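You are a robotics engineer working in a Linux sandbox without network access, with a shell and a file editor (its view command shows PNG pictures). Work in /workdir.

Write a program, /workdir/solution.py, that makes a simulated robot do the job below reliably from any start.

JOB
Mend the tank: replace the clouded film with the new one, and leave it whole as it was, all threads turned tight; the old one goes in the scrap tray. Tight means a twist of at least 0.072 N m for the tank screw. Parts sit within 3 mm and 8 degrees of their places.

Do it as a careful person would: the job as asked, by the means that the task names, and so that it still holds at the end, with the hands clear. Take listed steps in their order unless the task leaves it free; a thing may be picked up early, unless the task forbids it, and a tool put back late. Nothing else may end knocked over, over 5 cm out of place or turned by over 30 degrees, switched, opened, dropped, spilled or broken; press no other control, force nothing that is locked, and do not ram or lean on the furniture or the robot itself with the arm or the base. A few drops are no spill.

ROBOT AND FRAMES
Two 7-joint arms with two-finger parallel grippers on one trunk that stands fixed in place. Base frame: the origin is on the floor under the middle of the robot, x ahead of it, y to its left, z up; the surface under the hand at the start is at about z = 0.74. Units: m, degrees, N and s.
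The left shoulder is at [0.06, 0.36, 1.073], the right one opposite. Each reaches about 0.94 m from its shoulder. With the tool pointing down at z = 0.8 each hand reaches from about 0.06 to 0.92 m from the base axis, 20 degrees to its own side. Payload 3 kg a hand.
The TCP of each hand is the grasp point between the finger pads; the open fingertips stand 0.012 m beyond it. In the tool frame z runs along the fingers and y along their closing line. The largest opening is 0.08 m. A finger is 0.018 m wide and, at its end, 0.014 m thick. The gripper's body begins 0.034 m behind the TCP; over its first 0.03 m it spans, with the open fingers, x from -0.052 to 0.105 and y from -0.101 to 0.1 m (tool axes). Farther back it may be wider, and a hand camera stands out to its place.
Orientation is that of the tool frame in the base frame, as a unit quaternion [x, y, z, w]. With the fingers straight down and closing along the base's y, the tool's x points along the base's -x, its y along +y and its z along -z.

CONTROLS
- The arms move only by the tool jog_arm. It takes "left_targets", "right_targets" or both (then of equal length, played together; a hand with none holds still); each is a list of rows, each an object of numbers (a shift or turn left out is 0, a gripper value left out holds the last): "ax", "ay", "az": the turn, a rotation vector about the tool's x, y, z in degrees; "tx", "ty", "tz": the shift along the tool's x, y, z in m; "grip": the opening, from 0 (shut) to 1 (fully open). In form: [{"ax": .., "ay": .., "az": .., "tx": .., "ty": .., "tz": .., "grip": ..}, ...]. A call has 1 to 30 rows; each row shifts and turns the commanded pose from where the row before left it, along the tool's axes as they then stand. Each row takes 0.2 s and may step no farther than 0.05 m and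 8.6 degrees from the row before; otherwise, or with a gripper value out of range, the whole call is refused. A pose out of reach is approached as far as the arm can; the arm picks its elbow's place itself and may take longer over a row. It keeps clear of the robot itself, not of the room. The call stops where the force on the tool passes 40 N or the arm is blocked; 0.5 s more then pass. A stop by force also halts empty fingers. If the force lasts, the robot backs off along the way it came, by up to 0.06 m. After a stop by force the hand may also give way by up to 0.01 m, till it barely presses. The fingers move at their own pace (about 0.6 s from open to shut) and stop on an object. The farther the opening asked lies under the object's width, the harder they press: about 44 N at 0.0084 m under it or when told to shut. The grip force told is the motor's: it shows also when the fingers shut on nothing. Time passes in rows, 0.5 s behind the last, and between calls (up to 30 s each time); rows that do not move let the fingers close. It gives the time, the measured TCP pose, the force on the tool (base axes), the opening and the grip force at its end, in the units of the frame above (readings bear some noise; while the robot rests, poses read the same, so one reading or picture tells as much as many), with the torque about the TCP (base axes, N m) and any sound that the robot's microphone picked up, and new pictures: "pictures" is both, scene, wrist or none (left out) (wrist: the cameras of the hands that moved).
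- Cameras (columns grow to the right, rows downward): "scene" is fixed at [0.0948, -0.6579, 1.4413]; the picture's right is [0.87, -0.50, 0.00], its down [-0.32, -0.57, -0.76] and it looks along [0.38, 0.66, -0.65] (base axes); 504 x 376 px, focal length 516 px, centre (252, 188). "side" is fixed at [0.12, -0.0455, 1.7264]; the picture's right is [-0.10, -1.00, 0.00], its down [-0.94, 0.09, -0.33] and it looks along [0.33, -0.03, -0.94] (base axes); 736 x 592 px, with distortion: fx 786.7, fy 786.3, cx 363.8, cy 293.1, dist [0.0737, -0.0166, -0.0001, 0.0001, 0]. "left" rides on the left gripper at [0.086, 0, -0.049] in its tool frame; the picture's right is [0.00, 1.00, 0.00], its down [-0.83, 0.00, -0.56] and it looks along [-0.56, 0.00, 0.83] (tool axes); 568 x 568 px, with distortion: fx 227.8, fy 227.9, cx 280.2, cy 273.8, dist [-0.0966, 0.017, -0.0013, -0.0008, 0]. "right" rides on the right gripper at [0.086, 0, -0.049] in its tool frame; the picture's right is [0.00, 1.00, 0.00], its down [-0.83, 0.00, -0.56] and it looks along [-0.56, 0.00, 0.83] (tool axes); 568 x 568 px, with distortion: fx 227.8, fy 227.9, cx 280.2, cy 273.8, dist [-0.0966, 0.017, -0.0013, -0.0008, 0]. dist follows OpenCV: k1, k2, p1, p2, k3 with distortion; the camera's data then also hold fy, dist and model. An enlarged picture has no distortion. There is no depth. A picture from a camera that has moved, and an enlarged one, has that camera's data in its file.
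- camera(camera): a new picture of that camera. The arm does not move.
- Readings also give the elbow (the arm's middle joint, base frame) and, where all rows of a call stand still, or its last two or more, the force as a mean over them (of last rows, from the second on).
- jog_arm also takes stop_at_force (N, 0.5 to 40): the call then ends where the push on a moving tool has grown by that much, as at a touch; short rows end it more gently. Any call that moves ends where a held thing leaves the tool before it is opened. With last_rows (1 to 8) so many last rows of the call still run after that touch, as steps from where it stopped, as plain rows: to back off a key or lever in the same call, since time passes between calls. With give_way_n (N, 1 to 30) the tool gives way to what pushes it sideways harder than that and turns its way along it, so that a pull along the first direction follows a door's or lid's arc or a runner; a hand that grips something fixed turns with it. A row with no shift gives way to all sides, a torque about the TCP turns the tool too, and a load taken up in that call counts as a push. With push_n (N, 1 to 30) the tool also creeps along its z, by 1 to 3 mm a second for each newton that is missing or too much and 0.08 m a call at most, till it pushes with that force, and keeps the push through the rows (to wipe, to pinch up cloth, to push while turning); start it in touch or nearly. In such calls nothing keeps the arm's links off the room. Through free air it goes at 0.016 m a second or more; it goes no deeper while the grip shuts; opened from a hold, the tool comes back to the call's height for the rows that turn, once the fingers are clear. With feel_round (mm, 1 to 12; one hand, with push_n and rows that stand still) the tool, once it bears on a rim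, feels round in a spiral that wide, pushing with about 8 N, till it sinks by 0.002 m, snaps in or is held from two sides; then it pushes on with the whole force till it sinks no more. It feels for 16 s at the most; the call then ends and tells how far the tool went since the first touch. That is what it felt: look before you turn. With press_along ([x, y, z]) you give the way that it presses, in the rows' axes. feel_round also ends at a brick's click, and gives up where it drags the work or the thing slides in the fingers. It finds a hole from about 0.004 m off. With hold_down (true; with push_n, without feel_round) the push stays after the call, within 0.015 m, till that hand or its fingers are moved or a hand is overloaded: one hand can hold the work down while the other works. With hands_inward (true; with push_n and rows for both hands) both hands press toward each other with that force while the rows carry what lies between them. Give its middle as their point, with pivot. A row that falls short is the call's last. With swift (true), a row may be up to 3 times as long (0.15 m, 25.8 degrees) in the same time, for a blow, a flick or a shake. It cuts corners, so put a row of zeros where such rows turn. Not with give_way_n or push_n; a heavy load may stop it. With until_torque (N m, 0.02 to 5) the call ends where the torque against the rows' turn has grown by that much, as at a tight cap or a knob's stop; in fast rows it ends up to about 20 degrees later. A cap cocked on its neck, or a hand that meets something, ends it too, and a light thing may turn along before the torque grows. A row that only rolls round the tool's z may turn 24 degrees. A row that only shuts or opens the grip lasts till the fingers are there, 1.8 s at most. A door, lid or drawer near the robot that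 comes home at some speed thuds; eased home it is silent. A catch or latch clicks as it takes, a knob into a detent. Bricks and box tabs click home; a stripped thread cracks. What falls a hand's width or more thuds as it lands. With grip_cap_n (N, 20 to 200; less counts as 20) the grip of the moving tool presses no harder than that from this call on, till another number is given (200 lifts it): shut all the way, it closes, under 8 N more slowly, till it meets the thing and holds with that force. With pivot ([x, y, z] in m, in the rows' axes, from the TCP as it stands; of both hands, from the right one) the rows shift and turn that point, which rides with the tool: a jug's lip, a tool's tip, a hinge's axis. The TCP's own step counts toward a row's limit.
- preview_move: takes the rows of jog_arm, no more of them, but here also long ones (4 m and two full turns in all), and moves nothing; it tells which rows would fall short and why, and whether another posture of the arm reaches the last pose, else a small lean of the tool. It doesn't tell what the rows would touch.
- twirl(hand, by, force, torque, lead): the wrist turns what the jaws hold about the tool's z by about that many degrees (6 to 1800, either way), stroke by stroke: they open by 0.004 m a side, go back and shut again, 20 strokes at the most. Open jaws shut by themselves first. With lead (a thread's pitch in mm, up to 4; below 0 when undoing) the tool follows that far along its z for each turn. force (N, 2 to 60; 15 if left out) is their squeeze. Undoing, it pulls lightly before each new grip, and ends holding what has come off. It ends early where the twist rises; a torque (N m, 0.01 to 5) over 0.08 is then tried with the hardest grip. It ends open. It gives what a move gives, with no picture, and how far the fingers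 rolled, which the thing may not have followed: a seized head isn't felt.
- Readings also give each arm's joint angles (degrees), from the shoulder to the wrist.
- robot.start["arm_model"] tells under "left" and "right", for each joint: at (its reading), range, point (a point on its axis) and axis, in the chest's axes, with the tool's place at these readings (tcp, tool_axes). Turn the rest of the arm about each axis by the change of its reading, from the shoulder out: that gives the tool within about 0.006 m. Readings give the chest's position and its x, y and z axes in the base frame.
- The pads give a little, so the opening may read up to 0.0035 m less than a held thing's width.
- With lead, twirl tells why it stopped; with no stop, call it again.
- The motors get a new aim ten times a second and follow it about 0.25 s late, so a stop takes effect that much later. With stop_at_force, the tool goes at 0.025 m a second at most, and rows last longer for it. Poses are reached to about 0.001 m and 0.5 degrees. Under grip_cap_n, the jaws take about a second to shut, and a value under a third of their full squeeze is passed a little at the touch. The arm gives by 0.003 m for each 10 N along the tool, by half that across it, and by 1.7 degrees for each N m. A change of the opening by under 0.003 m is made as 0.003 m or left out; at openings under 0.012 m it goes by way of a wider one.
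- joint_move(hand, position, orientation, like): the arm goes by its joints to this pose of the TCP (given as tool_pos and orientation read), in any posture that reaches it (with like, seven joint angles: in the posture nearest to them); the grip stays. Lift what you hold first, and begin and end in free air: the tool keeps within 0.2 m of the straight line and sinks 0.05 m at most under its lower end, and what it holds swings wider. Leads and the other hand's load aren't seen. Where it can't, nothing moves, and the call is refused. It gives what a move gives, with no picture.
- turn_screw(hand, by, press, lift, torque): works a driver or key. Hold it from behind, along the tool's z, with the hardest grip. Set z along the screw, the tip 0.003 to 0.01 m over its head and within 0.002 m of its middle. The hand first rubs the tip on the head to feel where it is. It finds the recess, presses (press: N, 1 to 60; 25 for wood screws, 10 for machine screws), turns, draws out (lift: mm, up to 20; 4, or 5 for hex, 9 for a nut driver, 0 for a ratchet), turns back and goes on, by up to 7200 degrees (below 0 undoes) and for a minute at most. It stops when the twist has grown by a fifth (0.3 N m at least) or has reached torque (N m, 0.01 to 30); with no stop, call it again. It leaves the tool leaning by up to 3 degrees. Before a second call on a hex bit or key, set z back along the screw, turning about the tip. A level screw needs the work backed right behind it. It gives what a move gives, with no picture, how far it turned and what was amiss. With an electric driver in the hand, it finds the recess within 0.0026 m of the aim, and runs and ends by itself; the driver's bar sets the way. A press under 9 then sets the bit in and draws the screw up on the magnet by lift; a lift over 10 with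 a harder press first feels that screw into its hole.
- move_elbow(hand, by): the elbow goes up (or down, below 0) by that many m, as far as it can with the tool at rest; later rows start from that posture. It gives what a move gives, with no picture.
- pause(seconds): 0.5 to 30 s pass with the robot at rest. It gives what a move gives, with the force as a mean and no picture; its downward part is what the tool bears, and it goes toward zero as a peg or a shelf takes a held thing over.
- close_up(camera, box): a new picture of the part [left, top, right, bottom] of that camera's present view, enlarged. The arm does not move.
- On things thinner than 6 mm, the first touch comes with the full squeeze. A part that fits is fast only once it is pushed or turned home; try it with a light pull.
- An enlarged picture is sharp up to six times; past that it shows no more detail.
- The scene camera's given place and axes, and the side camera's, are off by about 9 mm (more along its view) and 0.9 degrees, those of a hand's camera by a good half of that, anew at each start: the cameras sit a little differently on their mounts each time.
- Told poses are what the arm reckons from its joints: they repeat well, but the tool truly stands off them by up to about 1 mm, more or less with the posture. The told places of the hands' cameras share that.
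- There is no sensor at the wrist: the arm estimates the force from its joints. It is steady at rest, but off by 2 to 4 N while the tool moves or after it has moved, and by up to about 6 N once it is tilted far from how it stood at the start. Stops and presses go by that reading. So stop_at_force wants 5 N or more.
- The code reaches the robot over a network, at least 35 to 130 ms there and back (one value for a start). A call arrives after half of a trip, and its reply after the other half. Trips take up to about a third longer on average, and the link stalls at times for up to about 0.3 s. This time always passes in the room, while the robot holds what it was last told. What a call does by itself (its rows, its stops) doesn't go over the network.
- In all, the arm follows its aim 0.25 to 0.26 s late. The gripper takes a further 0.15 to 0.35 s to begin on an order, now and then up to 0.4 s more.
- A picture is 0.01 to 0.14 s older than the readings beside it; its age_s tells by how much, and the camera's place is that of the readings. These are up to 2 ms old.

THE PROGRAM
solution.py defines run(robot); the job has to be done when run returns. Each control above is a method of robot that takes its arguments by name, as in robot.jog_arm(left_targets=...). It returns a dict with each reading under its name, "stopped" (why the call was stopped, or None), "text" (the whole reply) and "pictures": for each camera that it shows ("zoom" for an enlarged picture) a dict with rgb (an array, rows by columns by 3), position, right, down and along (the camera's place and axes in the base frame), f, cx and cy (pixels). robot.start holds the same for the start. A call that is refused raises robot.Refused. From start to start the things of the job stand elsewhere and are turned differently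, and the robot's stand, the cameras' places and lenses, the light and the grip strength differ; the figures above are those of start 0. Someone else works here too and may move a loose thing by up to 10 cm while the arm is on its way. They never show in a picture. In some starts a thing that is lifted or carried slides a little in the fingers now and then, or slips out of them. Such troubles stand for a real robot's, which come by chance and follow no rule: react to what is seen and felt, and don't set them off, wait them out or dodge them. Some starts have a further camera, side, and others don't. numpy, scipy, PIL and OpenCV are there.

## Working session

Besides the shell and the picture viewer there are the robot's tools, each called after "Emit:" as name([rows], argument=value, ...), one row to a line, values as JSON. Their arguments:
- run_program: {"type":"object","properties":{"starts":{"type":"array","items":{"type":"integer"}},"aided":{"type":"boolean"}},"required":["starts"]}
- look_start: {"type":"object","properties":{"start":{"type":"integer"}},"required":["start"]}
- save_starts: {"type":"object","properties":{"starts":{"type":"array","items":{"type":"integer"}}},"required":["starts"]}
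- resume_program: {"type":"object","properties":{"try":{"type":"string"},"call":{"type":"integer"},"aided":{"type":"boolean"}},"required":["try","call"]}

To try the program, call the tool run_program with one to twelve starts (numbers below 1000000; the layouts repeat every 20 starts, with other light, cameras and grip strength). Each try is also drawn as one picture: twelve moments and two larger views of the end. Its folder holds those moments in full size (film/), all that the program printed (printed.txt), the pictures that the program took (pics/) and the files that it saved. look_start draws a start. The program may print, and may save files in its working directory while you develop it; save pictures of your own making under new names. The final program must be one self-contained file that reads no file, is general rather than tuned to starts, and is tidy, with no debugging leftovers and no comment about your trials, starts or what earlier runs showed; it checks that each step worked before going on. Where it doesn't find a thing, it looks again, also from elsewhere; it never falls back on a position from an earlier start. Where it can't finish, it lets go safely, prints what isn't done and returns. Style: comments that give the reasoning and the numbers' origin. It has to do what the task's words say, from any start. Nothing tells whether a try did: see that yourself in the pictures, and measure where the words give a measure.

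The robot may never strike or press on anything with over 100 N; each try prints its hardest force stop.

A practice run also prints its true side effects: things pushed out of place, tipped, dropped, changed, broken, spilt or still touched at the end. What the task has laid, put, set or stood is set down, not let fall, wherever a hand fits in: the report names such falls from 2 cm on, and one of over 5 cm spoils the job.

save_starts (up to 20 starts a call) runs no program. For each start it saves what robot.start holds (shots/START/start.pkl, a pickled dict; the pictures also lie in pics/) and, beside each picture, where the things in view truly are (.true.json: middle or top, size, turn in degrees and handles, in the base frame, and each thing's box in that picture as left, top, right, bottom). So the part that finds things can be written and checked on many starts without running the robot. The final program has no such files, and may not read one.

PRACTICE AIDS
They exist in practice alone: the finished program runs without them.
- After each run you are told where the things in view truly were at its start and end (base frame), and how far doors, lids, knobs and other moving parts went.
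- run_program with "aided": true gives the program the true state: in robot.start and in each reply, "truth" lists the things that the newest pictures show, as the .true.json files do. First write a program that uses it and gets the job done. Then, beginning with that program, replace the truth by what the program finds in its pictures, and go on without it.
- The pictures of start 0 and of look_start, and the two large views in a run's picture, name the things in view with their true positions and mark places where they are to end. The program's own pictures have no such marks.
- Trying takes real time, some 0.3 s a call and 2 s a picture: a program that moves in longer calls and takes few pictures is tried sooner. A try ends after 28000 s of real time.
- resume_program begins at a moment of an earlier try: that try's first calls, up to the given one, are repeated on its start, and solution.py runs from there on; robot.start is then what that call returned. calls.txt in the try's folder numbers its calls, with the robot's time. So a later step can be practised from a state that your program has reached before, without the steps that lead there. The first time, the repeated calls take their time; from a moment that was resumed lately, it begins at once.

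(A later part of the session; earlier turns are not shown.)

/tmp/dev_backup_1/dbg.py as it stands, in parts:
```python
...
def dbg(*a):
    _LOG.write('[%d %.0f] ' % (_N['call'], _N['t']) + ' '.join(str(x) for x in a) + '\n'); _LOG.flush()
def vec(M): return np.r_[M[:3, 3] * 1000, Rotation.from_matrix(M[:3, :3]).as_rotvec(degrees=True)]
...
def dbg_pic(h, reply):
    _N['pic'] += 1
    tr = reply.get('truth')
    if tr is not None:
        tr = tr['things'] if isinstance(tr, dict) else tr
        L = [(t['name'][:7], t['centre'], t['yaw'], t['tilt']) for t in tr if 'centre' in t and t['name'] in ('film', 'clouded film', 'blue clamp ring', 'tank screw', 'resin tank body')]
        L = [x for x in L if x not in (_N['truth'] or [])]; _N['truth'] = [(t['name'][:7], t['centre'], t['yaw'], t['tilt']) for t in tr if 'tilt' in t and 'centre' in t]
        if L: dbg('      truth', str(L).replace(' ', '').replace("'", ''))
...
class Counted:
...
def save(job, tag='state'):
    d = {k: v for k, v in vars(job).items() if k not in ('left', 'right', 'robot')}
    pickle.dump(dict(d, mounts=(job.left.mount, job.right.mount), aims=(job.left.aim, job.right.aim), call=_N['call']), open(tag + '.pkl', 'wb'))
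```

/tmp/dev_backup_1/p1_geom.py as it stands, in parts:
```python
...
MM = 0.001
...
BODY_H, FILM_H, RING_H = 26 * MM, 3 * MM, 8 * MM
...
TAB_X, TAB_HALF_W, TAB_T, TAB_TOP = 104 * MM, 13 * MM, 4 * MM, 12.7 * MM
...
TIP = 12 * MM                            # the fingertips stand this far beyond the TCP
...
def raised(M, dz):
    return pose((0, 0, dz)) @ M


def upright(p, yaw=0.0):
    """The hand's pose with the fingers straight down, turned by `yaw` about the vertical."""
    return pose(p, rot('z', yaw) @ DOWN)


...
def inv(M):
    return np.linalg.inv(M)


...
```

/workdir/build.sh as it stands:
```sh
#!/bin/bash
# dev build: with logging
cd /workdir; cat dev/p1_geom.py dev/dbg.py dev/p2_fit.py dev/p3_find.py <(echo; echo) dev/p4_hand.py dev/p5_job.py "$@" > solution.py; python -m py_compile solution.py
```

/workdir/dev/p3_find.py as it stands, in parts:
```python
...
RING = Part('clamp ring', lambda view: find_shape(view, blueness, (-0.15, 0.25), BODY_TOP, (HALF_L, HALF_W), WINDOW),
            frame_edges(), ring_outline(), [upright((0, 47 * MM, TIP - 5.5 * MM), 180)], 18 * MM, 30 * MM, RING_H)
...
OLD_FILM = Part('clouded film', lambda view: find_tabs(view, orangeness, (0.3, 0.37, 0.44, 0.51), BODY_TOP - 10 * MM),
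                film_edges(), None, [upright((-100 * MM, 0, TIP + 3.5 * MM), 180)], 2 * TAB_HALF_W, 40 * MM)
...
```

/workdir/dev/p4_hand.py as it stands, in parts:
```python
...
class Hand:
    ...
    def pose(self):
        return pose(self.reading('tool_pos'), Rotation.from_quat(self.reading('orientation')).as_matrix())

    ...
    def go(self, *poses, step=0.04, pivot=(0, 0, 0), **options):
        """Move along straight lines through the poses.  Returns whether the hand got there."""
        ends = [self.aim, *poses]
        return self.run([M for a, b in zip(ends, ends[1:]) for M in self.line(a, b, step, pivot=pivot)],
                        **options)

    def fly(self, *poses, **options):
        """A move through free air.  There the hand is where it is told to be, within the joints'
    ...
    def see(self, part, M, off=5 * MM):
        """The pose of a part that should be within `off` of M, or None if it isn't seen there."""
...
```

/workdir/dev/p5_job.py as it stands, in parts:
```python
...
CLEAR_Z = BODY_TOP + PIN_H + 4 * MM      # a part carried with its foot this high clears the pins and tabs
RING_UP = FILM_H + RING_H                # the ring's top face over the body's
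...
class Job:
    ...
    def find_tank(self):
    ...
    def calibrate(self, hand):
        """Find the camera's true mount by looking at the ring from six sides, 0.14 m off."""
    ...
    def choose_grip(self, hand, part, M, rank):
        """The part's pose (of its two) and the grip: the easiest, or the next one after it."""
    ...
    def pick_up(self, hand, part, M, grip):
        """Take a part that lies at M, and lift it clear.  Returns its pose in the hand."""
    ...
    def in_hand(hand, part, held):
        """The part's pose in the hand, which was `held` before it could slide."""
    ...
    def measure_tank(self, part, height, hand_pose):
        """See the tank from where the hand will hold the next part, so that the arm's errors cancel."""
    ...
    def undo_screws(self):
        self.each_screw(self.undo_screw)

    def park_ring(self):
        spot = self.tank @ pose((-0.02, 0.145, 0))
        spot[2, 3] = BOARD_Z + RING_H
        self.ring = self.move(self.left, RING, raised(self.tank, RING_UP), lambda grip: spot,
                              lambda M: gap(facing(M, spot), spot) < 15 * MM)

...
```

```bash
cd /workdir && grep -a "truth" runs/014_start0/log.txt | tail -3 | cut -c1-420; for s in 21 26 22 24; do echo == $s; grep -an "STEP" runs/016_start$s/log.txt | cut -c1-80; done; awk '/STEP put the clamp ring back/,/STEP drive/' runs/016_start21/log.txt | sed -E "s/ +/ /g; s/\[ /[/g" | cut -c1-400
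```

```text
[319 808]       truth [(tanksc,[0.482,-0.026,0.78],103.0,0),(tanksc,[0.482,-0.126,0.781],-2.0,0),(tanksc,[0.576,-0.026,0.781],116.0,0),(tanksc,[0.576,-0.126,0.781],-66.0,0),(resint,[0.529,-0.076,0.769],-90.0,0)]
[340 866]       truth [(tanksc,[0.576,-0.126,0.78],32.0,0),(clouded,[0.497,-0.307,0.761],0.0,0)]
[361 920]       truth [(film,[0.528,-0.077,0.783],-90.0,0),(bluecl,[0.528,-0.077,0.782],-90.0,0),(tanksc,[0.482,-0.027,0.78],103.0,0),(tanksc,[0.482,-0.127,0.781],-2.0,0),(tanksc,[0.576,-0.027,0.78],-150.0,0),(tanksc,[0.576,-0.127,0.78],32.0,0),(clouded,[0.497,-0.308,0.761],0.0,0),(resint,[0.529,-0.077,0.769],-90.0,0)]
== 21
1:[0 0] STEP find the tank
34:[42 64] STEP undo the screws
117:[117 358] STEP take the clamp ring off
144:[138 380] STEP put the clouded film in the tray
176:[172 428] STEP fit the new film
207:[202 471] STEP put the clamp ring back
245:[233 506] STEP drive the screws in
300:[281 667] STEP tighten the screws
== 26
1:[0 0] STEP find the tank
34:[42 64] STEP undo the screws
115:[115 353] STEP take the clamp ring off
141:[136 375] STEP put the clouded film in the tray
173:[170 422] STEP fit the new film
205:[200 457] STEP put the clamp ring back
234:[224 485] STEP drive the screws in
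297:[279 669] STEP tighten the screws
== 22
1:[0 0] STEP find the tank
35:[44 70] STEP undo the screws
118:[119 369] STEP take the clamp ring off
144:[140 392] STEP put the clouded film in the tray
175:[173 439] STEP fit the new film
207:[203 482] STEP put the clamp ring back
236:[227 511] STEP drive the screws in
301:[284 726] STEP tighten the screws
== 24
1:[0 0] STEP find the tank
36:[44 66] STEP undo the screws
118:[118 354] STEP take the clamp ring off
144:[139 376] STEP put the clouded film in the tray
178:[174 425] STEP fit the new film
211:[206 468] STEP put the clamp ring back
239:[230 496] STEP drive the screws in
303:[286 703] STEP tighten the screws
[202 471] STEP put the clamp ring back
[202 471] GRIPS [(-90, np.float64(0.02)), (90, np.float64(1.0))]
[203 475] l 14 at [582.4 27.9 819. ] yaw -90 err [0.09 -0.74 0.95 -0.24 0.08 -0.18] F [-0.8 -1.5 0.3] M [0.16 -0.13 -0.02] open 11.5/0 J7 -46.5 
[205 476] fit new_film share 0.96 pose [629.94 28.35 777.94] head 89.64 tilt 0.31 moved [-0.03 -0.63 -0.6 -0.25 0.18 -0.06]
[206 478] l 1 at [582.5 28.7 818. ] yaw -90 err [0.16 0.28 -0.33 -0.01 0.06 -0.04] F [-1.1 -0.2 1.3] M [0.06 -0.17 0.03] open 29.4/0 J7 -46.4 
[207 480] l 7 at [437. 6.6 788.4] yaw -90 err [-0.24 -0.12 0.09 -0.1 0.11 0.01] F [-2. -0.4 2.2] M [0.09 -0.13 0.01] open 29.4/0 J7 -31.1 
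[209 481] fit clamp_ring share 0.97 pose [484.21 6.91 757.32] head 90.17 tilt 0.24 moved [0.08 0.05 0.35 -0. -0.01 0.02]
[210 482] l 1 at [437. 6.5 778.1] yaw -90 err [-0.21 -0.27 0.28 -0.16 -0.16 -0. ] F [-1.7 -0.2 1.2] M [0.14 -0.19 0.03] open 29.4/0 J7 -30.3 
[211 483] l 4 {'stop_at_force': 8} at [437.4 7.1 764.1] yaw -90 err [0.19 0.33 0.28 -0.16 -0. -0. ] F [-1.6 -2.3 0.6] M [0.35 -0.23 0.13] open 29.4/0 J7 -29.5 
[212 484] l 1 at [437.3 7.1 764.2] yaw -90 err [0.09 0.33 0.38 -0.16 -0. -0. ] F [-1.9 -2.5 0.6] M [0.32 -0.25 0.05] open 17.6/25 J7 -29.5 
[213 487] l 12 at [437.6 7.1 808.6] yaw -90 err [0.39 0.33 0.69 -0.24 0.08 -0. ] F [-1.8 -1. -1.5] M [0.22 -0.14 0.09] open 17.6/25 J7 -32.8 
[215 488] truth [(bluecl,[0.484,0.006,0.797],-90.0,0),(tanksc,[0.438,0.057,0.796],-114.0,0),(tanksc,[0.438,-0.043,0.796],-48.0,0),(tanksc,[0.532,0.057,0.795],-94.0,0),(tanksc,[0.533,-0.043,0.795],-109.0,0)]
[215 488] fit clamp_ring share 0.97 pose [483.98 6.76 801.69] head 90.07 tilt 0.41 moved [-0.45 0.61 -0.35 0.19 0.05 -0.1 ]
[215 488] HELD clamp ring [-0.45 0.51 -0.05 0.19 0.05 -0.1 ]
[216 490] l 6 at [583.7 28.9 807.6] yaw -90 err [0.27 -0.11 0.21 0.11 0.03 0.43] F [-1.5 -0.6 -1.7] M [0.13 -0.11 0.06] open 17.6/25 J7 -45.0 
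[218 492] truth [(bluecl,[0.63,0.028,0.796],-90.0,0),(tanksc,[0.585,0.079,0.795],-114.0,0),(tanksc,[0.584,-0.021,0.795],-49.0,0),(tanksc,[0.679,0.079,0.795],-94.0,0),(tanksc,[0.678,-0.021,0.795],-110.0,0)]
[218 492] fit clamp_ring share 0.95 pose [630.08 28.47 800.8 ] head 89.54 tilt 0.39 moved [-0.14 0.13 -0.38 -0.16 -0.26 -0.53]
[218 492] HELD clamp ring [-0.09 -0.09 -0.41 -0.24 -0.18 0.04]
[219 492] l 1 at [583.5 29.2 807.8] yaw -90 err [0.13 0.05 -0.19 0.37 -0.12 -0.1 ] F [-1.6 -0.9 -1.1] M [0.21 -0.11 0.12] open 17.6/25 J7 -45.4 
[219 492] AIM clamp ring [0.01 -0.14 14.96 -0.12 -0.37 -0.1 ]
[220 495] l 8 {'stop_at_force': 8} at [583.9 28.9 797.1] yaw -90 err [0.53 -0.25 4.67 0.04 0.2 -0.02] F [-1.7 -1. -1.3] M [0.21 -0.16 0.08] open 17.6/25 J7 -45.3 {'stopped': "stopped in row 8 (left hand): the force on the tool changed by as much as was asked; the commanded pose now lies on the row's line, as far along as the tool got", 'stopped in row 8 (left 
[222 496] truth [(film,[0.631,0.026,0.783],90.0,0),(bluecl,[0.631,0.028,0.786],-90.0,3),(tanksc,[0.583,0.077,0.784],-145.0,0),(tanksc,[0.6,-0.006,0.78],-26.0,80),(tanksc,[0.677,0.077,0.784],-147.0,0),(tanksc,[0.678,-0.023,0.787],-73.0,3)]
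[222 496] fit clamp_ring share 0.94 pose [630.77 28.35 790.87] head 89.40 tilt 2.90 moved [0.26 -0.32 0.93 -0.31 2.94 -0.21]
[222 496] LANDED clamp ring False [0. -0.83 4.93 -0.11 2.9 -0.23]
[223 497] l 3 at [583.2 29.5 807.2] yaw -90 err [-0.17 0.35 -0.79 0.04 0.2 -0.02] F [-1.7 -1.6 -5.1] M [0.21 0.21 0.01] open 17.9/25 J7 -45.7 
[225 498] truth [(film,[0.631,0.027,0.783],91.0,0),(bluecl,[0.63,0.028,0.792],-90.0,6),(tanksc,[0.583,0.077,0.792],-145.0,6),(tanksc,[0.677,0.077,0.785],-145.0,5),(tanksc,[0.677,-0.023,0.79],-73.0,6)]
[225 498] fit clamp_ring share 0.93 pose [630.16 28.33 796.79] head 89.40 tilt 5.48 moved [-0.36 -0.43 -3.26 4.4 3.03 -0.35]
[225 498] HELD clamp ring [-0.03 -0.06 -4.32 4.72 2.87 -0.33]
[226 499] l 1 at [582.9 29.4 809. ] yaw -90 err [0.37 0.95 0.56 -0.2 0.08 -0.27] F [-0.2 -1.3 -2.2] M [0.27 0.03 -0.08] open 17.6/25 J7 -39.9 
[226 499] AIM clamp ring [0.7 -0.35 15.55 0.08 0.2 -0.27]
[227 501] l 8 {'stop_at_force': 8} at [582.8 28.5 793.4] yaw -90 err [0.27 0.05 0.51 -0.05 -0.25 0.05] F [-1.6 -0.4 2.4] M [0.22 -0.06 0.12] open 17.6/25 J7 -38.3 
[229 502] truth [(film,[0.631,0.027,0.783],90.0,0),(bluecl,[0.63,0.028,0.782],-90.0,0),(tanksc,[0.583,0.077,0.784],-120.0,0),(tanksc,[0.677,0.078,0.784],128.0,0),(tanksc,[0.678,-0.022,0.784],-71.0,0)]
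[229 502] fit clamp_ring share 0.95 pose [629.95 28.37 786.49] head 89.78 tilt 0.58 moved [-0.08 0.3 0.32 -0.33 -0.04 0.1 ]
[229 502] LANDED clamp ring True [0.01 -0. 0.54 -0.58 0.02 0.15]
[230 504] l 1 at [582.3 29. 792.3] yaw -90 err [-0.23 0.55 -0.59 0.03 -0.17 0.05] F [-1.3 -1.1 1.2] M [0.21 -0.2 0.09] open 29.8/0 J7 -38.2 
[231 505] l 1 at [582.3 28.7 817.7] yaw -90 err [-0.23 0.25 -0.19 -0.05 -0.26 0.13] F [-0.3 -0.9 -0.4] M [0.15 -0.16 -0.05] open 29.8/0 J7 -39.3 
[233 506] fit clamp_ring share 0.97 pose [629.84 28.35 786.15] head 89.79 tilt 0.07 moved [-0. 0.11 0.21 -0.05 0.05 0.15]
[233 506] SITS [-0. 0.11 0.21 -0.05 0.05 0.15]
[233 506] STEP drive the screws in
```

```bash
cd /workdir && awk '/STEP put the clamp ring back/,/STEP drive/' runs/016_start26/log.txt | sed -E "s/ +/ /g; s/\[ /[/g" | cut -c1-400 | tail -22; for s in 20 21 22 23 24 25 26 27 28 29 30 31; do echo == $s; grep -a -E "(AIM|LANDED) clamp|SITS" runs/016_start$s/log.txt | tail -4 | sed -E "s/ +/ /g; s/\[ /[/g" | tr '\n' ' '; echo; done
```

```text
[209 469] l 4 {'stop_at_force': 8} at [337.8 -96.3 763.4] yaw -90 err [-0.28 -0.16 0.05 0.16 -0.16 0.03] F [-0.6 1. 1.4] M [0. 0.02 -0.05] open 30.3/0 J7 -3.0 
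[210 470] l 1 at [337.9 -96.3 763.6] yaw -90 err [-0.18 -0.16 0.25 -0.24 0.08 -0.05] F [-0.4 1.4 3.5] M [0.15 0.11 -0.02] open 17.4/36 J7 -3.4 
[211 473] l 12 at [338.1 -96. 807.4] yaw -90 err [0.02 0.14 -0.4 0.08 -0.08 -0.05] F [-1.5 0.1 -2.5] M [0.02 -0.13 -0.11] open 17.4/36 J7 -7.2 
[213 474] truth [(bluecl,[0.385,-0.096,0.797],-90.0,0),(tanksc,[0.338,-0.046,0.796],-110.0,0),(tanksc,[0.338,-0.146,0.796],167.0,0),(tanksc,[0.432,-0.045,0.796],-71.0,0),(tanksc,[0.432,-0.145,0.796],-109.0,0)]
[213 474] fit clamp_ring share 0.97 pose [384.92 -96.35 801.7 ] head 89.50 tilt 0.47 moved [-0.03 0.19 0.73 -0.15 -0.32 -0.09]
[213 474] HELD clamp ring [-0.03 0.09 0.23 -0.15 -0.32 -0.09]
[214 476] l 6 at [481.7 -75.3 808. ] yaw -90 err [-0.68 0.09 0.61 0.08 -0.24 0.26] F [-0.3 -0.1 -2.2] M [0.04 0.13 -0.01] open 17.4/36 J7 -22.5 
[216 477] truth [(bluecl,[0.529,-0.074,0.797],-90.0,0),(tanksc,[0.482,-0.025,0.796],-109.0,0),(tanksc,[0.482,-0.125,0.796],168.0,0),(tanksc,[0.575,-0.023,0.796],-71.0,0),(tanksc,[0.576,-0.123,0.796],-108.0,0)]
[216 477] fit clamp_ring share 0.96 pose [528.49 -75.1 801.43] head 89.85 tilt 0.36 moved [0.26 0.13 -0.37 -0.04 -0.15 -0.06]
[216 477] HELD clamp ring [0.04 0.03 -0.17 -0.04 0.02 -0.06]
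[217 478] l 1 at [481.6 -75.1 807.8] yaw -90 err [-0.81 0.37 0.2 0.22 -0.28 0.2 ] F [-0.4 -0.1 -1.8] M [0. 0.09 -0.07] open 17.4/36 J7 -22.4 
[217 478] AIM clamp ring [0.56 0.78 15.64 -0.28 -0.23 0.2 ]
[218 480] l 8 {'stop_at_force': 8} at [482.5 -75.8 792.3] yaw -90 err [0.09 -0.33 0.42 0.06 -0.12 0.2 ] F [-0.2 1.1 1.3] M [0.14 0. -0.05] open 17.4/36 J7 -21.2 
[220 482] truth [(film,[0.529,-0.075,0.783],90.0,0),(bluecl,[0.53,-0.075,0.782],-90.0,0),(tanksc,[0.483,-0.025,0.784],-105.0,0),(tanksc,[0.483,-0.125,0.784],168.0,0),(tanksc,[0.577,-0.025,0.784],-78.0,0),(tanksc,[0.58,-0.128,0.789],-108.0,45)]
[220 482] fit clamp_ring share 0.91 pose [529.14 -75.9 786.33] head 89.69 tilt 0.16 moved [-0.09 0.23 0.54 -0.04 0.03 -0.16]
[220 482] LANDED clamp ring True [-0.24 0.13 0.55 -0.15 -0.03 0.04]
[221 483] l 1 at [482.4 -75.7 791.7] yaw -90 err [-0.01 -0.23 -0.18 -0.26 0.04 -0.29] F [0.2 1.4 0.7] M [-0.06 0.01 -0.12] open 30.3/0 J7 -21.8 
[222 484] l 1 at [482.4 -75.8 817. ] yaw -90 err [-0.01 -0.33 0.12 -0.18 0.29 -0.21] F [-0.7 0.3 0.2] M [0.02 -0.05 -0.13] open 30.3/0 J7 -23.2 
[224 485] truth [(bluecl,[0.53,-0.076,0.782],-90.0,0),(tanksc,[0.579,-0.129,0.789],-108.0,44)]
[224 485] fit clamp_ring share 0.97 pose [529.56 -76.28 786.13] head 89.25 tilt 0.19 moved [-0.62 -0.29 0.35 -0.19 0.03 -0.4 ]
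[224 485] SITS [-0.62 -0.29 0.35 -0.19 0.03 -0.4 ]
[224 485] STEP drive the screws in
== 20
[128 360] AIM clamp ring [-0.55 0.74 19.94 0.03 0.23 0.13] [131 364] LANDED clamp ring True [-0.21 0.37 0.56 0.24 0.2 0.19] 
== 21
[222 496] LANDED clamp ring False [0. -0.83 4.93 -0.11 2.9 -0.23] [226 499] AIM clamp ring [0.7 -0.35 15.55 0.08 0.2 -0.27] [229 502] LANDED clamp ring True [0.01 -0. 0.54 -0.58 0.02 0.15] [233 506] SITS [-0. 0.11 0.21 -0.05 0.05 0.15] 
== 22
[203 482] SITS [0.55 -0.3 -0.16 0.25 0.1 -0.17] [220 504] AIM clamp ring [0.19 0.03 14.54 0.06 -0.04 0.13] [223 507] LANDED clamp ring True [0.12 -0.19 0.69 0.36 -0. -0.1 ] [227 511] SITS [0.19 -0.05 -0.13 -0.06 0.04 -0.12] 
== 23
[281 571] SITS [0.26 -0.48 -0.79 0.2 0.17 -0.02] [299 594] AIM clamp ring [-0.24 -1.03 15.29 0.1 0.08 -0.01] [302 597] LANDED clamp ring True [-0.33 -0.56 0.61 0.05 0.27 -0.11] [306 601] SITS [-0.23 -0.53 -0.05 0.02 -0.04 -0.1 ] 
== 24
[206 468] SITS [0.05 -0.08 -0.61 0.25 0.09 -0.32] [223 490] AIM clamp ring [0.01 -0.3 15.52 -0.03 -0.07 -0.16] [226 493] LANDED clamp ring True [0.05 -0.26 0.27 0.02 -0.07 0.03] [230 496] SITS [-0.13 -0.42 0.33 -0.1 0. 0.04] 
== 25
[131 380] AIM clamp ring [-0.31 0.34 19.38 0.07 0.26 0.41] [134 384] LANDED clamp ring True [-1.36 -0.54 0.59 -0.14 0.04 -0.16] 
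== 26
[200 457] SITS [0.71 -0.07 -0.12 -0.22 -0.01 0.11] [217 478] AIM clamp ring [0.56 0.78 15.64 -0.28 -0.23 0.2 ] [220 482] LANDED clamp ring True [-0.24 0.13 0.55 -0.15 -0.03 0.04] [224 485] SITS [-0.62 -0.29 0.35 -0.19 0.03 -0.4 ] 
== 27
[326 627] SITS [-0.55 0.14 11.27 -0.31 0.02 -0.16] [347 655] SITS [-0.7 0.52 11.83 -0.73 0.29 -0.23] [370 686] SITS [-0.72 0.45 11.62 -0.73 0.35 -0.29] [393 716] SITS [-0.86 0.56 11.68 -0.74 0.31 -0.24] 
== 28
[203 491] SITS [-0.25 0.17 -0.33 0.15 0.29 -0.21] [220 514] AIM clamp ring [0.13 -0.14 14.94 0.03 0.2 -0.09] [223 517] LANDED clamp ring True [0.55 -0.18 0.49 -0.04 0.17 -0.09] [227 521] SITS [0.57 0.17 0.45 -0.09 0.21 -0.03] 
== 29
[204 489] SITS [-0.48 0.04 -0.12 0.25 0.16 -0.01] [221 511] AIM clamp ring [0.15 0.45 14.58 0.04 -0.11 0.04] [224 514] LANDED clamp ring True [0.2 0.69 0.26 -0.05 -0.06 0.05] [228 517] SITS [0.33 0.5 0.26 -0.01 0.05 0.03] 
== 30
[366 700] SITS [-0.16 -2.32 1.07 14.11 -0.16 -0.3 ] [389 732] SITS [-0.04 -2.65 1.09 14.1 -0.18 -0.29] [420 778] SITS [-0.33 -2.57 1.01 14.15 -0.14 -0.32] [443 811] SITS [-0.15 -2.35 1.16 14.04 -0.11 -0.31] 
== 31
[225 504] SITS [0.16 0.56 -0.32 0.16 0.17 -0.1 ] [242 526] AIM clamp ring [-0.21 0.33 14.45 0.03 -0.19 -0.05] [245 529] LANDED clamp ring True [0.16 -0.08 0.1 -0.08 -0.03 -0.02] [249 532] SITS [0.28 -0.23 0.15 -0.11 0.04 0.01] 
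```

```bash
cd /workdir && cat > dev/x7.py <<'EOF'
def things(reply):
    tr = reply['truth']; return tr['things'] if isinstance(tr, dict) else tr
def run(robot):
    robot = Counted(robot); job = Job(robot); L, R = job.left, job.right
    job.find_tank(); job.calibrate(L); job.undo_screws(); save(job, 'undone')
    rnd = np.random.default_rng(int(1e4 * robot.start['left_tool_pos'][0]))
    def state():
        r = robot.camera(camera='left'); dbg_pic(L, r)
        S = [t for t in things(r) if t['name'] == 'tank screw']
        return sorted((round(t['centre'][2] * 1000 - 780), t['tilt']) for t in S)
    for k in range(24):
        policy = [(8.5, 2), (4.5, 2), (-0.5, 0.6)][k % 3]
        try:
            job.park_ring()
            film = raised(job.tank, FILM_H)
            job.measure_tank(OLD_FILM, FILM_H, upright((TAB_X, 0, TIP + 3 * MM), -90)); film = raised(job.tank, FILM_H); body = job.tank
            G = film @ upright((TAB_X, 0, TIP + 5 * MM), -90)
            L.grip(0.012); L.fly(raised(G, 0.012)); L.go(G, step=0.004); L.grip(0)
            a = rnd.uniform(0, 2 * np.pi); L.go(pose((0.0011 * np.cos(a), 0.0011 * np.sin(a), 0)) @ G); L.grip(0.012); L.fly(raised(G, 0.025))
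            M, grip = job.choose_grip(L, RING, job.ring, 0)
            job.measure_tank(OLD_FILM, FILM_H, raised(grip, RING_H)); goal = raised(job.tank, RING_UP)
            moved = vec(inv(body) @ job.tank)[[0, 1, 5]]
            held = job.pick_up(L, RING, M, grip)
            height = CLEAR_Z + RING_H - goal[2, 3]
            L.fly(raised(goal, height) @ inv(held), step=0.025); held = job.in_hand(L, RING, held)
            down = goal @ inv(held); L.fly(raised(down, height)); aim = vec(inv(goal) @ L.pose @ held)[[0, 1, 5]]
            landed = L.go(raised(down, policy[0] * MM), step=policy[1] * MM, stop_at_force=8); end = vec(inv(goal) @ L.pose @ held)[[0, 1, 2]]
            L.grip(RING.gape); L.fly(raised(down, 0.03)); M = L.see(RING, goal, 8 * MM)
            dbg('TRIAL', k, policy, 'film moved', moved, 'aim', aim, 'end', end, landed, 'sits', None if M is None else vec(inv(goal) @ M)[:5], state())
        except Trouble as t:
            dbg('TRIAL', k, t); break
EOF
./build.sh dev/x7.py
```

```text
(no output)
```

Emit:
run_program(starts=[22,24,26], aided=true)

```text
start 22: the program ran to its end; ended at 563 s after 274 calls; force stops 5, the hardest at 45 N; side effects: revat board is still touched; picture: runs/019_start22/film.png
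truly, at the start (base frame, m): film middle [0.421, 0.352, 0.766], turned 176.0 degrees; blue clamp ring middle [0.53, 0.125, 0.782], turned -90.0 degrees; tank screw middle [0.483, 0.175, 0.78], turned -90.0 degrees; tank screw middle [0.483, 0.075, 0.78], turned -90.0 degrees; tank screw middle [0.577, 0.175, 0.78], turned -90.0 degrees; tank screw middle [0.577, 0.075, 0.78], turned -90.0 degrees; clouded film middle [0.53, 0.125, 0.783], turned -90.0 degrees; scrap tray top [0.5, -0.105, 0.753], turned 90.0 degrees; resin tank leaflet middle [0.747, 0.05, 0.873], turned -91.0 degrees; folded teal t-shirt middle [0.477, 0.641, 0.769], turned -89.0 degrees; folded teal t-shirt middle [0.494, 0.646, 0.749], turned -91.0 degrees; scrap tray middle [0.5, -0.105, 0.76], turned -90.0 degrees; resin tank body middle [0.53, 0.125, 0.769], turned -90.0 degrees; teal work t-shirt middle [0.799, 0.515, 0.781], its own corners (two of the hem, then the upper outer ends) [[0.843, 0.651, 0.742], [0.817, 0.515, 0.741], [0.722, 0.601, 0.743], [0.878, 0.585, 0.741]], the middle of its top edge [0.79, 0.376, 0.749], 13% lying open; stubby screwdriver middle [0.335, -0.042, 0.797], turned 95.0 degrees; resin tank parts board middle [0.46, 0.125, 0.759], turned -90.0 degrees
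truly, at the end (base frame, m): film middle [0.262, 0.328, 0.766], turned 174.0 degrees; blue clamp ring middle [0.386, 0.088, 0.788], turned -122.0 degrees; tank screw middle [0.372, 0.155, 0.788], turned -155.0 degrees; tank screw middle [0.32, 0.07, 0.785], turned -106.0 degrees; tank screw middle [0.452, 0.106, 0.794], turned -161.0 degrees; tank screw middle [0.4, 0.021, 0.791], turned -4.0 degrees; clouded film middle [0.386, 0.088, 0.789], turned -122.0 degrees; scrap tray top [0.326, -0.131, 0.753], turned 88.0 degrees; resin tank body middle [0.387, 0.088, 0.775], turned -122.0 degrees; resin tank parts board middle [0.293, 0.1, 0.759], turned -92.0 degrees; stubby screwdriver middle [0.161, -0.06, 0.797], turned 57.0 degrees; scrap tray middle [0.326, -0.131, 0.76], turned -92.0 degrees; resin tank leaflet middle [0.747, 0.05, 0.873], turned -91.0 degrees
the clamp ring slipped or was held back; looking again
the clamp ring slipped or was held back; looking again
the clamp ring slipped or was held back; looking again
the clamp ring slipped or was held back; looking again
the clamp ring slipped or was held back; looking again
the clamp ring slipped or was held back; looking again

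start 24: the program ran to its end; ended at 561 s after 285 calls; force stops 3, the hardest at 46 N; side effects: none; picture: runs/019_start24/film.png
truly, at the start (base frame, m): film middle [0.479, 0.207, 0.766], turned -123.0 degrees; blue clamp ring middle [0.58, -0.025, 0.782], turned -90.0 degrees; tank screw middle [0.533, 0.025, 0.78], turned -90.0 degrees; tank screw middle [0.533, -0.075, 0.78], turned -90.0 degrees; tank screw middle [0.627, 0.025, 0.78], turned -90.0 degrees; tank screw middle [0.627, -0.075, 0.78], turned -90.0 degrees; clouded film middle [0.58, -0.025, 0.783], turned -90.0 degrees; scrap tray top [0.55, -0.255, 0.753], turned 90.0 degrees; stubby screwdriver middle [0.385, -0.192, 0.797], turned 95.0 degrees; scrap tray middle [0.55, -0.255, 0.76], turned -90.0 degrees; resin tank parts board middle [0.51, -0.025, 0.759], turned -90.0 degrees; resin tank body middle [0.58, -0.025, 0.769], turned -90.0 degrees; folded teal t-shirt middle [0.526, 0.491, 0.769], turned -89.0 degrees; folded teal t-shirt middle [0.543, 0.496, 0.749], turned -91.0 degrees; resin tank leaflet middle [0.801, -0.045, 0.873], turned -92.0 degrees; teal work t-shirt middle [0.849, 0.366, 0.781], its own corners (two of the hem, then the upper outer ends) [[0.893, 0.501, 0.742], [0.867, 0.365, 0.741], [0.772, 0.452, 0.743], [0.927, 0.435, 0.741]], the middle of its top edge [0.84, 0.226, 0.749], 13% lying open
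truly, at the end (base frame, m): film middle [0.371, 0.204, 0.766], turned -127.0 degrees; blue clamp ring middle [0.437, -0.041, 0.79], turned 90.0 degrees; tank screw middle [0.375, 0.029, 0.753], turned -110.0 degrees; tank screw middle [0.484, 0.01, 0.787], turned 123.0 degrees; tank screw middle [0.391, -0.09, 0.795], turned 84.0 degrees; tank screw middle [0.39, 0.01, 0.792], turned 72.0 degrees; clouded film middle [0.437, -0.04, 0.791], turned 90.0 degrees; scrap tray top [0.414, -0.262, 0.753], turned 87.0 degrees; resin tank body middle [0.437, -0.041, 0.777], turned 90.0 degrees; resin tank parts board middle [0.387, -0.03, 0.759], turned -93.0 degrees; stubby screwdriver middle [0.254, -0.187, 0.797], turned 118.0 degrees; scrap tray middle [0.414, -0.262, 0.76], turned -93.0 degrees; resin tank leaflet middle [0.801, -0.045, 0.873], turned -92.0 degrees
the clamp ring slipped or was held back; looking again
the clamp ring slipped or was held back; looking again
the clamp ring slipped or was held back; looking again
the clamp ring slipped or was held back; looking again
the clamp ring slipped or was held back; looking again
the clamp ring slipped or was held back; looking again

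start 26: the program ran to its end; ended at 576 s after 287 calls; force stops 4, the hardest at 45 N; side effects: revat body was pushed out of place; picture: runs/019_start26/film.png
truly, at the start (base frame, m): film middle [0.542, 0.152, 0.763], turned 78.0 degrees; blue clamp ring middle [0.53, -0.075, 0.782], turned -90.0 degrees; tank screw middle [0.483, -0.025, 0.78], turned -90.0 degrees; tank screw middle [0.483, -0.125, 0.78], turned -90.0 degrees; tank screw middle [0.577, -0.025, 0.78], turned -90.0 degrees; tank screw middle [0.577, -0.125, 0.78], turned -90.0 degrees; clouded film middle [0.53, -0.075, 0.783], turned -90.0 degrees; scrap tray top [0.5, -0.305, 0.753], turned 90.0 degrees; stubby screwdriver middle [0.335, -0.242, 0.797], turned 95.0 degrees; scrap tray middle [0.5, -0.305, 0.76], turned -90.0 degrees; resin tank body middle [0.53, -0.075, 0.769], turned -90.0 degrees; resin tank leaflet middle [0.748, -0.049, 0.873], turned -93.0 degrees; resin tank parts board middle [0.46, -0.075, 0.759], turned -90.0 degrees; teal work t-shirt middle [0.799, 0.316, 0.781], its own corners (two of the hem, then the upper outer ends) [[0.843, 0.451, 0.742], [0.817, 0.315, 0.741], [0.722, 0.401, 0.743], [0.877, 0.385, 0.741]], the middle of its top edge [0.79, 0.176, 0.749], 13% lying open
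truly, at the end (base frame, m): film middle [0.533, 0.148, 0.763], turned 78.0 degrees; blue clamp ring middle [0.386, -0.088, 0.786], turned 155.0 degrees; tank screw middle [0.451, -0.067, 0.789], turned -176.0 degrees; tank screw middle [0.361, -0.024, 0.785], turned -138.0 degrees; tank screw middle [0.411, -0.152, 0.789], turned -134.0 degrees; tank screw middle [0.321, -0.109, 0.785], turned 92.0 degrees; clouded film middle [0.386, -0.088, 0.787], turned 155.0 degrees; scrap tray top [0.492, -0.309, 0.753], turned 90.0 degrees; resin tank body middle [0.387, -0.088, 0.773], turned 155.0 degrees; stubby screwdriver middle [0.324, -0.247, 0.797], turned 75.0 degrees; resin tank parts board middle [0.45, -0.079, 0.759], turned -90.0 degrees; scrap tray middle [0.492, -0.309, 0.76], turned -90.0 degrees; resin tank leaflet middle [0.748, -0.049, 0.873], turned -93.0 degrees
the clamp ring slipped or was held back; looking again
the clamp ring slipped or was held back; looking again
the clamp ring slipped or was held back; looking again
the clamp ring slipped or was held back; looking again
the clamp ring slipped or was held back; looking again
the clamp ring slipped or was held back; looking again
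```

```bash
cd /workdir && ./L 019_start22 0 125 330 | grep -a -E "CAL|HEAD|RISE|truth|HELD|PRINT|stopped|GRIPS" | head -50; diff runs/016_start22/solution.py runs/019_start22/solution.py | head -40
```

```text
[4 7] truth [(film,[0.421,0.352,0.766],176.0,1),(bluecl,[0.53,0.125,0.782],-90.0,0),(tanksc,[0.483,0.175,0.78],-90.0,0),(tanksc,[0.483,0.075,0.78],-90.0,0),(tanksc,[0.577,0.175,0.78],-90.0,0),(tanksc,[0.577,0.075,0.78],-90.0,0),(clouded,[0.53,0.125,0.783],-90.0,0),(resint,[0.53,0.125,0.769],-90.0,0)]
[22 38] CAL left 6 mount [3.54 4.95 -0.08 0.3 -0.14 0.47] ring [529.06 125.1 786.53 0.2 -0.14 89.59] spread 0.19
[27 50] HEAD 0 z 0.802 vs vision -1.01
[37 100] RISE 0 3.20 (expected 3.10)
[43 116] truth [(bluecl,[0.529,0.125,0.782],-90.0,0),(tanksc,[0.482,0.175,0.784],-158.0,0),(tanksc,[0.482,0.075,0.78],-90.0,0),(tanksc,[0.576,0.175,0.78],-90.0,0),(tanksc,[0.576,0.075,0.78],-90.0,0),(clouded,[0.529,0.125,0.783],-90.0,0),(resint,[0.529,0.125,0.769],-90.0,0)]
[45 121] HEAD 1 z 0.8021 vs vision -0.69
[55 171] RISE 1 3.00 (expected 3.10)
[62 191] truth [(bluecl,[0.529,0.126,0.782],-90.0,0),(tanksc,[0.482,0.176,0.784],-158.0,0),(tanksc,[0.482,0.076,0.78],-90.0,0),(tanksc,[0.577,0.176,0.78],-90.0,0),(tanksc,[0.576,0.076,0.784],-69.0,0),(clouded,[0.529,0.126,0.783],-90.0,0),(resint,[0.529,0.126,0.769],-90.0,0)]
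[64 196] HEAD 2 z 0.8018 vs vision -0.82
[74 247] RISE 2 3.00 (expected 3.10)
[81 268] truth [(bluecl,[0.53,0.126,0.782],-90.0,0),(tanksc,[0.482,0.175,0.784],-158.0,0),(tanksc,[0.483,0.075,0.78],-90.0,0),(tanksc,[0.576,0.176,0.784],-82.0,0),(tanksc,[0.577,0.076,0.784],-69.0,0),(clouded,[0.53,0.126,0.783],-90.0,0),(resint,[0.53,0.126,0.769],-90.0,0)]
[83 272] HEAD 3 z 0.802 vs vision -0.31
[93 323] RISE 3 3.00 (expected 3.10)
[97 341] GRIPS [(-90, np.float64(0.02)), (90, np.float64(2.85))]
[101 345] truth [(bluecl,[0.53,0.125,0.782],-90.0,0),(tanksc,[0.482,0.175,0.784],-157.0,0),(tanksc,[0.483,0.074,0.784],-86.0,0),(tanksc,[0.576,0.175,0.784],-83.0,0),(tanksc,[0.577,0.075,0.784],-70.0,0),(clouded,[0.53,0.125,0.783],-90.0,0),(resint,[0.53,0.125,0.769],-90.0,0)]
[107 352] truth [(bluecl,[0.529,0.125,0.796],-90.0,0),(tanksc,[0.482,0.174,0.795],-157.0,0),(tanksc,[0.482,0.074,0.795],-86.0,0),(tanksc,[0.576,0.174,0.795],-83.0,0),(tanksc,[0.576,0.075,0.795],-70.0,0)]
[107 352] HELD clamp ring [0.28 0.53 0.81 0.47 0.36 -0.41]
[110 355] truth [(bluecl,[0.385,0.104,0.795],-90.0,1),(tanksc,[0.338,0.154,0.793],-156.0,1),(tanksc,[0.339,0.053,0.793],-86.0,1),(tanksc,[0.432,0.154,0.794],-83.0,1),(tanksc,[0.433,0.054,0.794],-69.0,1)]
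[110 355] HELD clamp ring [0.02 0.06 -0.67 -0.31 -0.03 0.09]
[114 361] truth [(bluecl,[0.385,0.105,0.753],-90.0,0),(tanksc,[0.338,0.154,0.758],-156.0,0),(tanksc,[0.338,0.054,0.758],-86.0,0),(tanksc,[0.432,0.155,0.758],-83.0,0),(tanksc,[0.432,0.055,0.758],-69.0,0)]
1063a1064,1094
> def things(reply):
>     tr = reply['truth']; return tr['things'] if isinstance(tr, dict) else tr
> def run(robot):
>     robot = Counted(robot); job = Job(robot); L, R = job.left, job.right
>     job.find_tank(); job.calibrate(L); job.undo_screws(); save(job, 'undone')
>     rnd = np.random.default_rng(int(1e4 * robot.start['left_tool_pos'][0]))
>     def state():
>         r = robot.camera(camera='left'); dbg_pic(L, r)
>         S = [t for t in things(r) if t['name'] == 'tank screw']
>         return sorted((round(t['centre'][2] * 1000 - 780), t['tilt']) for t in S)
>     for k in range(24):
>         policy = [(8.5, 2), (4.5, 2), (-0.5, 0.6)][k % 3]
>         try:
>             job.park_ring()
>             film = raised(job.tank, FILM_H)
>             job.measure_tank(OLD_FILM, FILM_H, upright((TAB_X, 0, TIP + 3 * MM), -90)); film = raised(job.tank, FILM_H); body = job.tank
>             G = film @ upright((TAB_X, 0, TIP + 5 * MM), -90)
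>             L.grip(0.012); L.fly(raised(G, 0.012)); L.go(G, step=0.004); L.grip(0)
>             a = rnd.uniform(0, 2 * np.pi); L.go(pose((0.0011 * np.cos(a), 0.0011 * np.sin(a), 0)) @ G); L.grip(0.012); L.fly(raised(G, 0.025))
>             M, grip = job.choose_grip(L, RING, job.ring, 0)
>             job.measure_tank(OLD_FILM, FILM_H, raised(grip, RING_H)); goal = raised(job.tank, RING_UP)
>             moved = vec(inv(body) @ job.tank)[[0, 1, 5]]
>             held = job.pick_up(L, RING, M, grip)
>             height = CLEAR_Z + RING_H - goal[2, 3]
>             L.fly(raised(goal, height) @ inv(held), step=0.025); held = job.in_hand(L, RING, held)
>             down = goal @ inv(held); L.fly(raised(down, height)); aim = vec(inv(goal) @ L.pose @ held)[[0, 1, 5]]
>             landed = L.go(raised(down, policy[0] * MM), step=policy[1] * MM, stop_at_force=8); end = vec(inv(goal) @ L.pose @ held)[[0, 1, 2]]
>             L.grip(RING.gape); L.fly(raised(down, 0.03)); M = L.see(RING, goal, 8 * MM)
>             dbg('TRIAL', k, policy, 'film moved', moved, 'aim', aim, 'end', end, landed, 'sits', None if M is None else vec(inv(goal) @ M)[:5], state())
>         except Trouble as t:
>             dbg('TRIAL', k, t); break
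```

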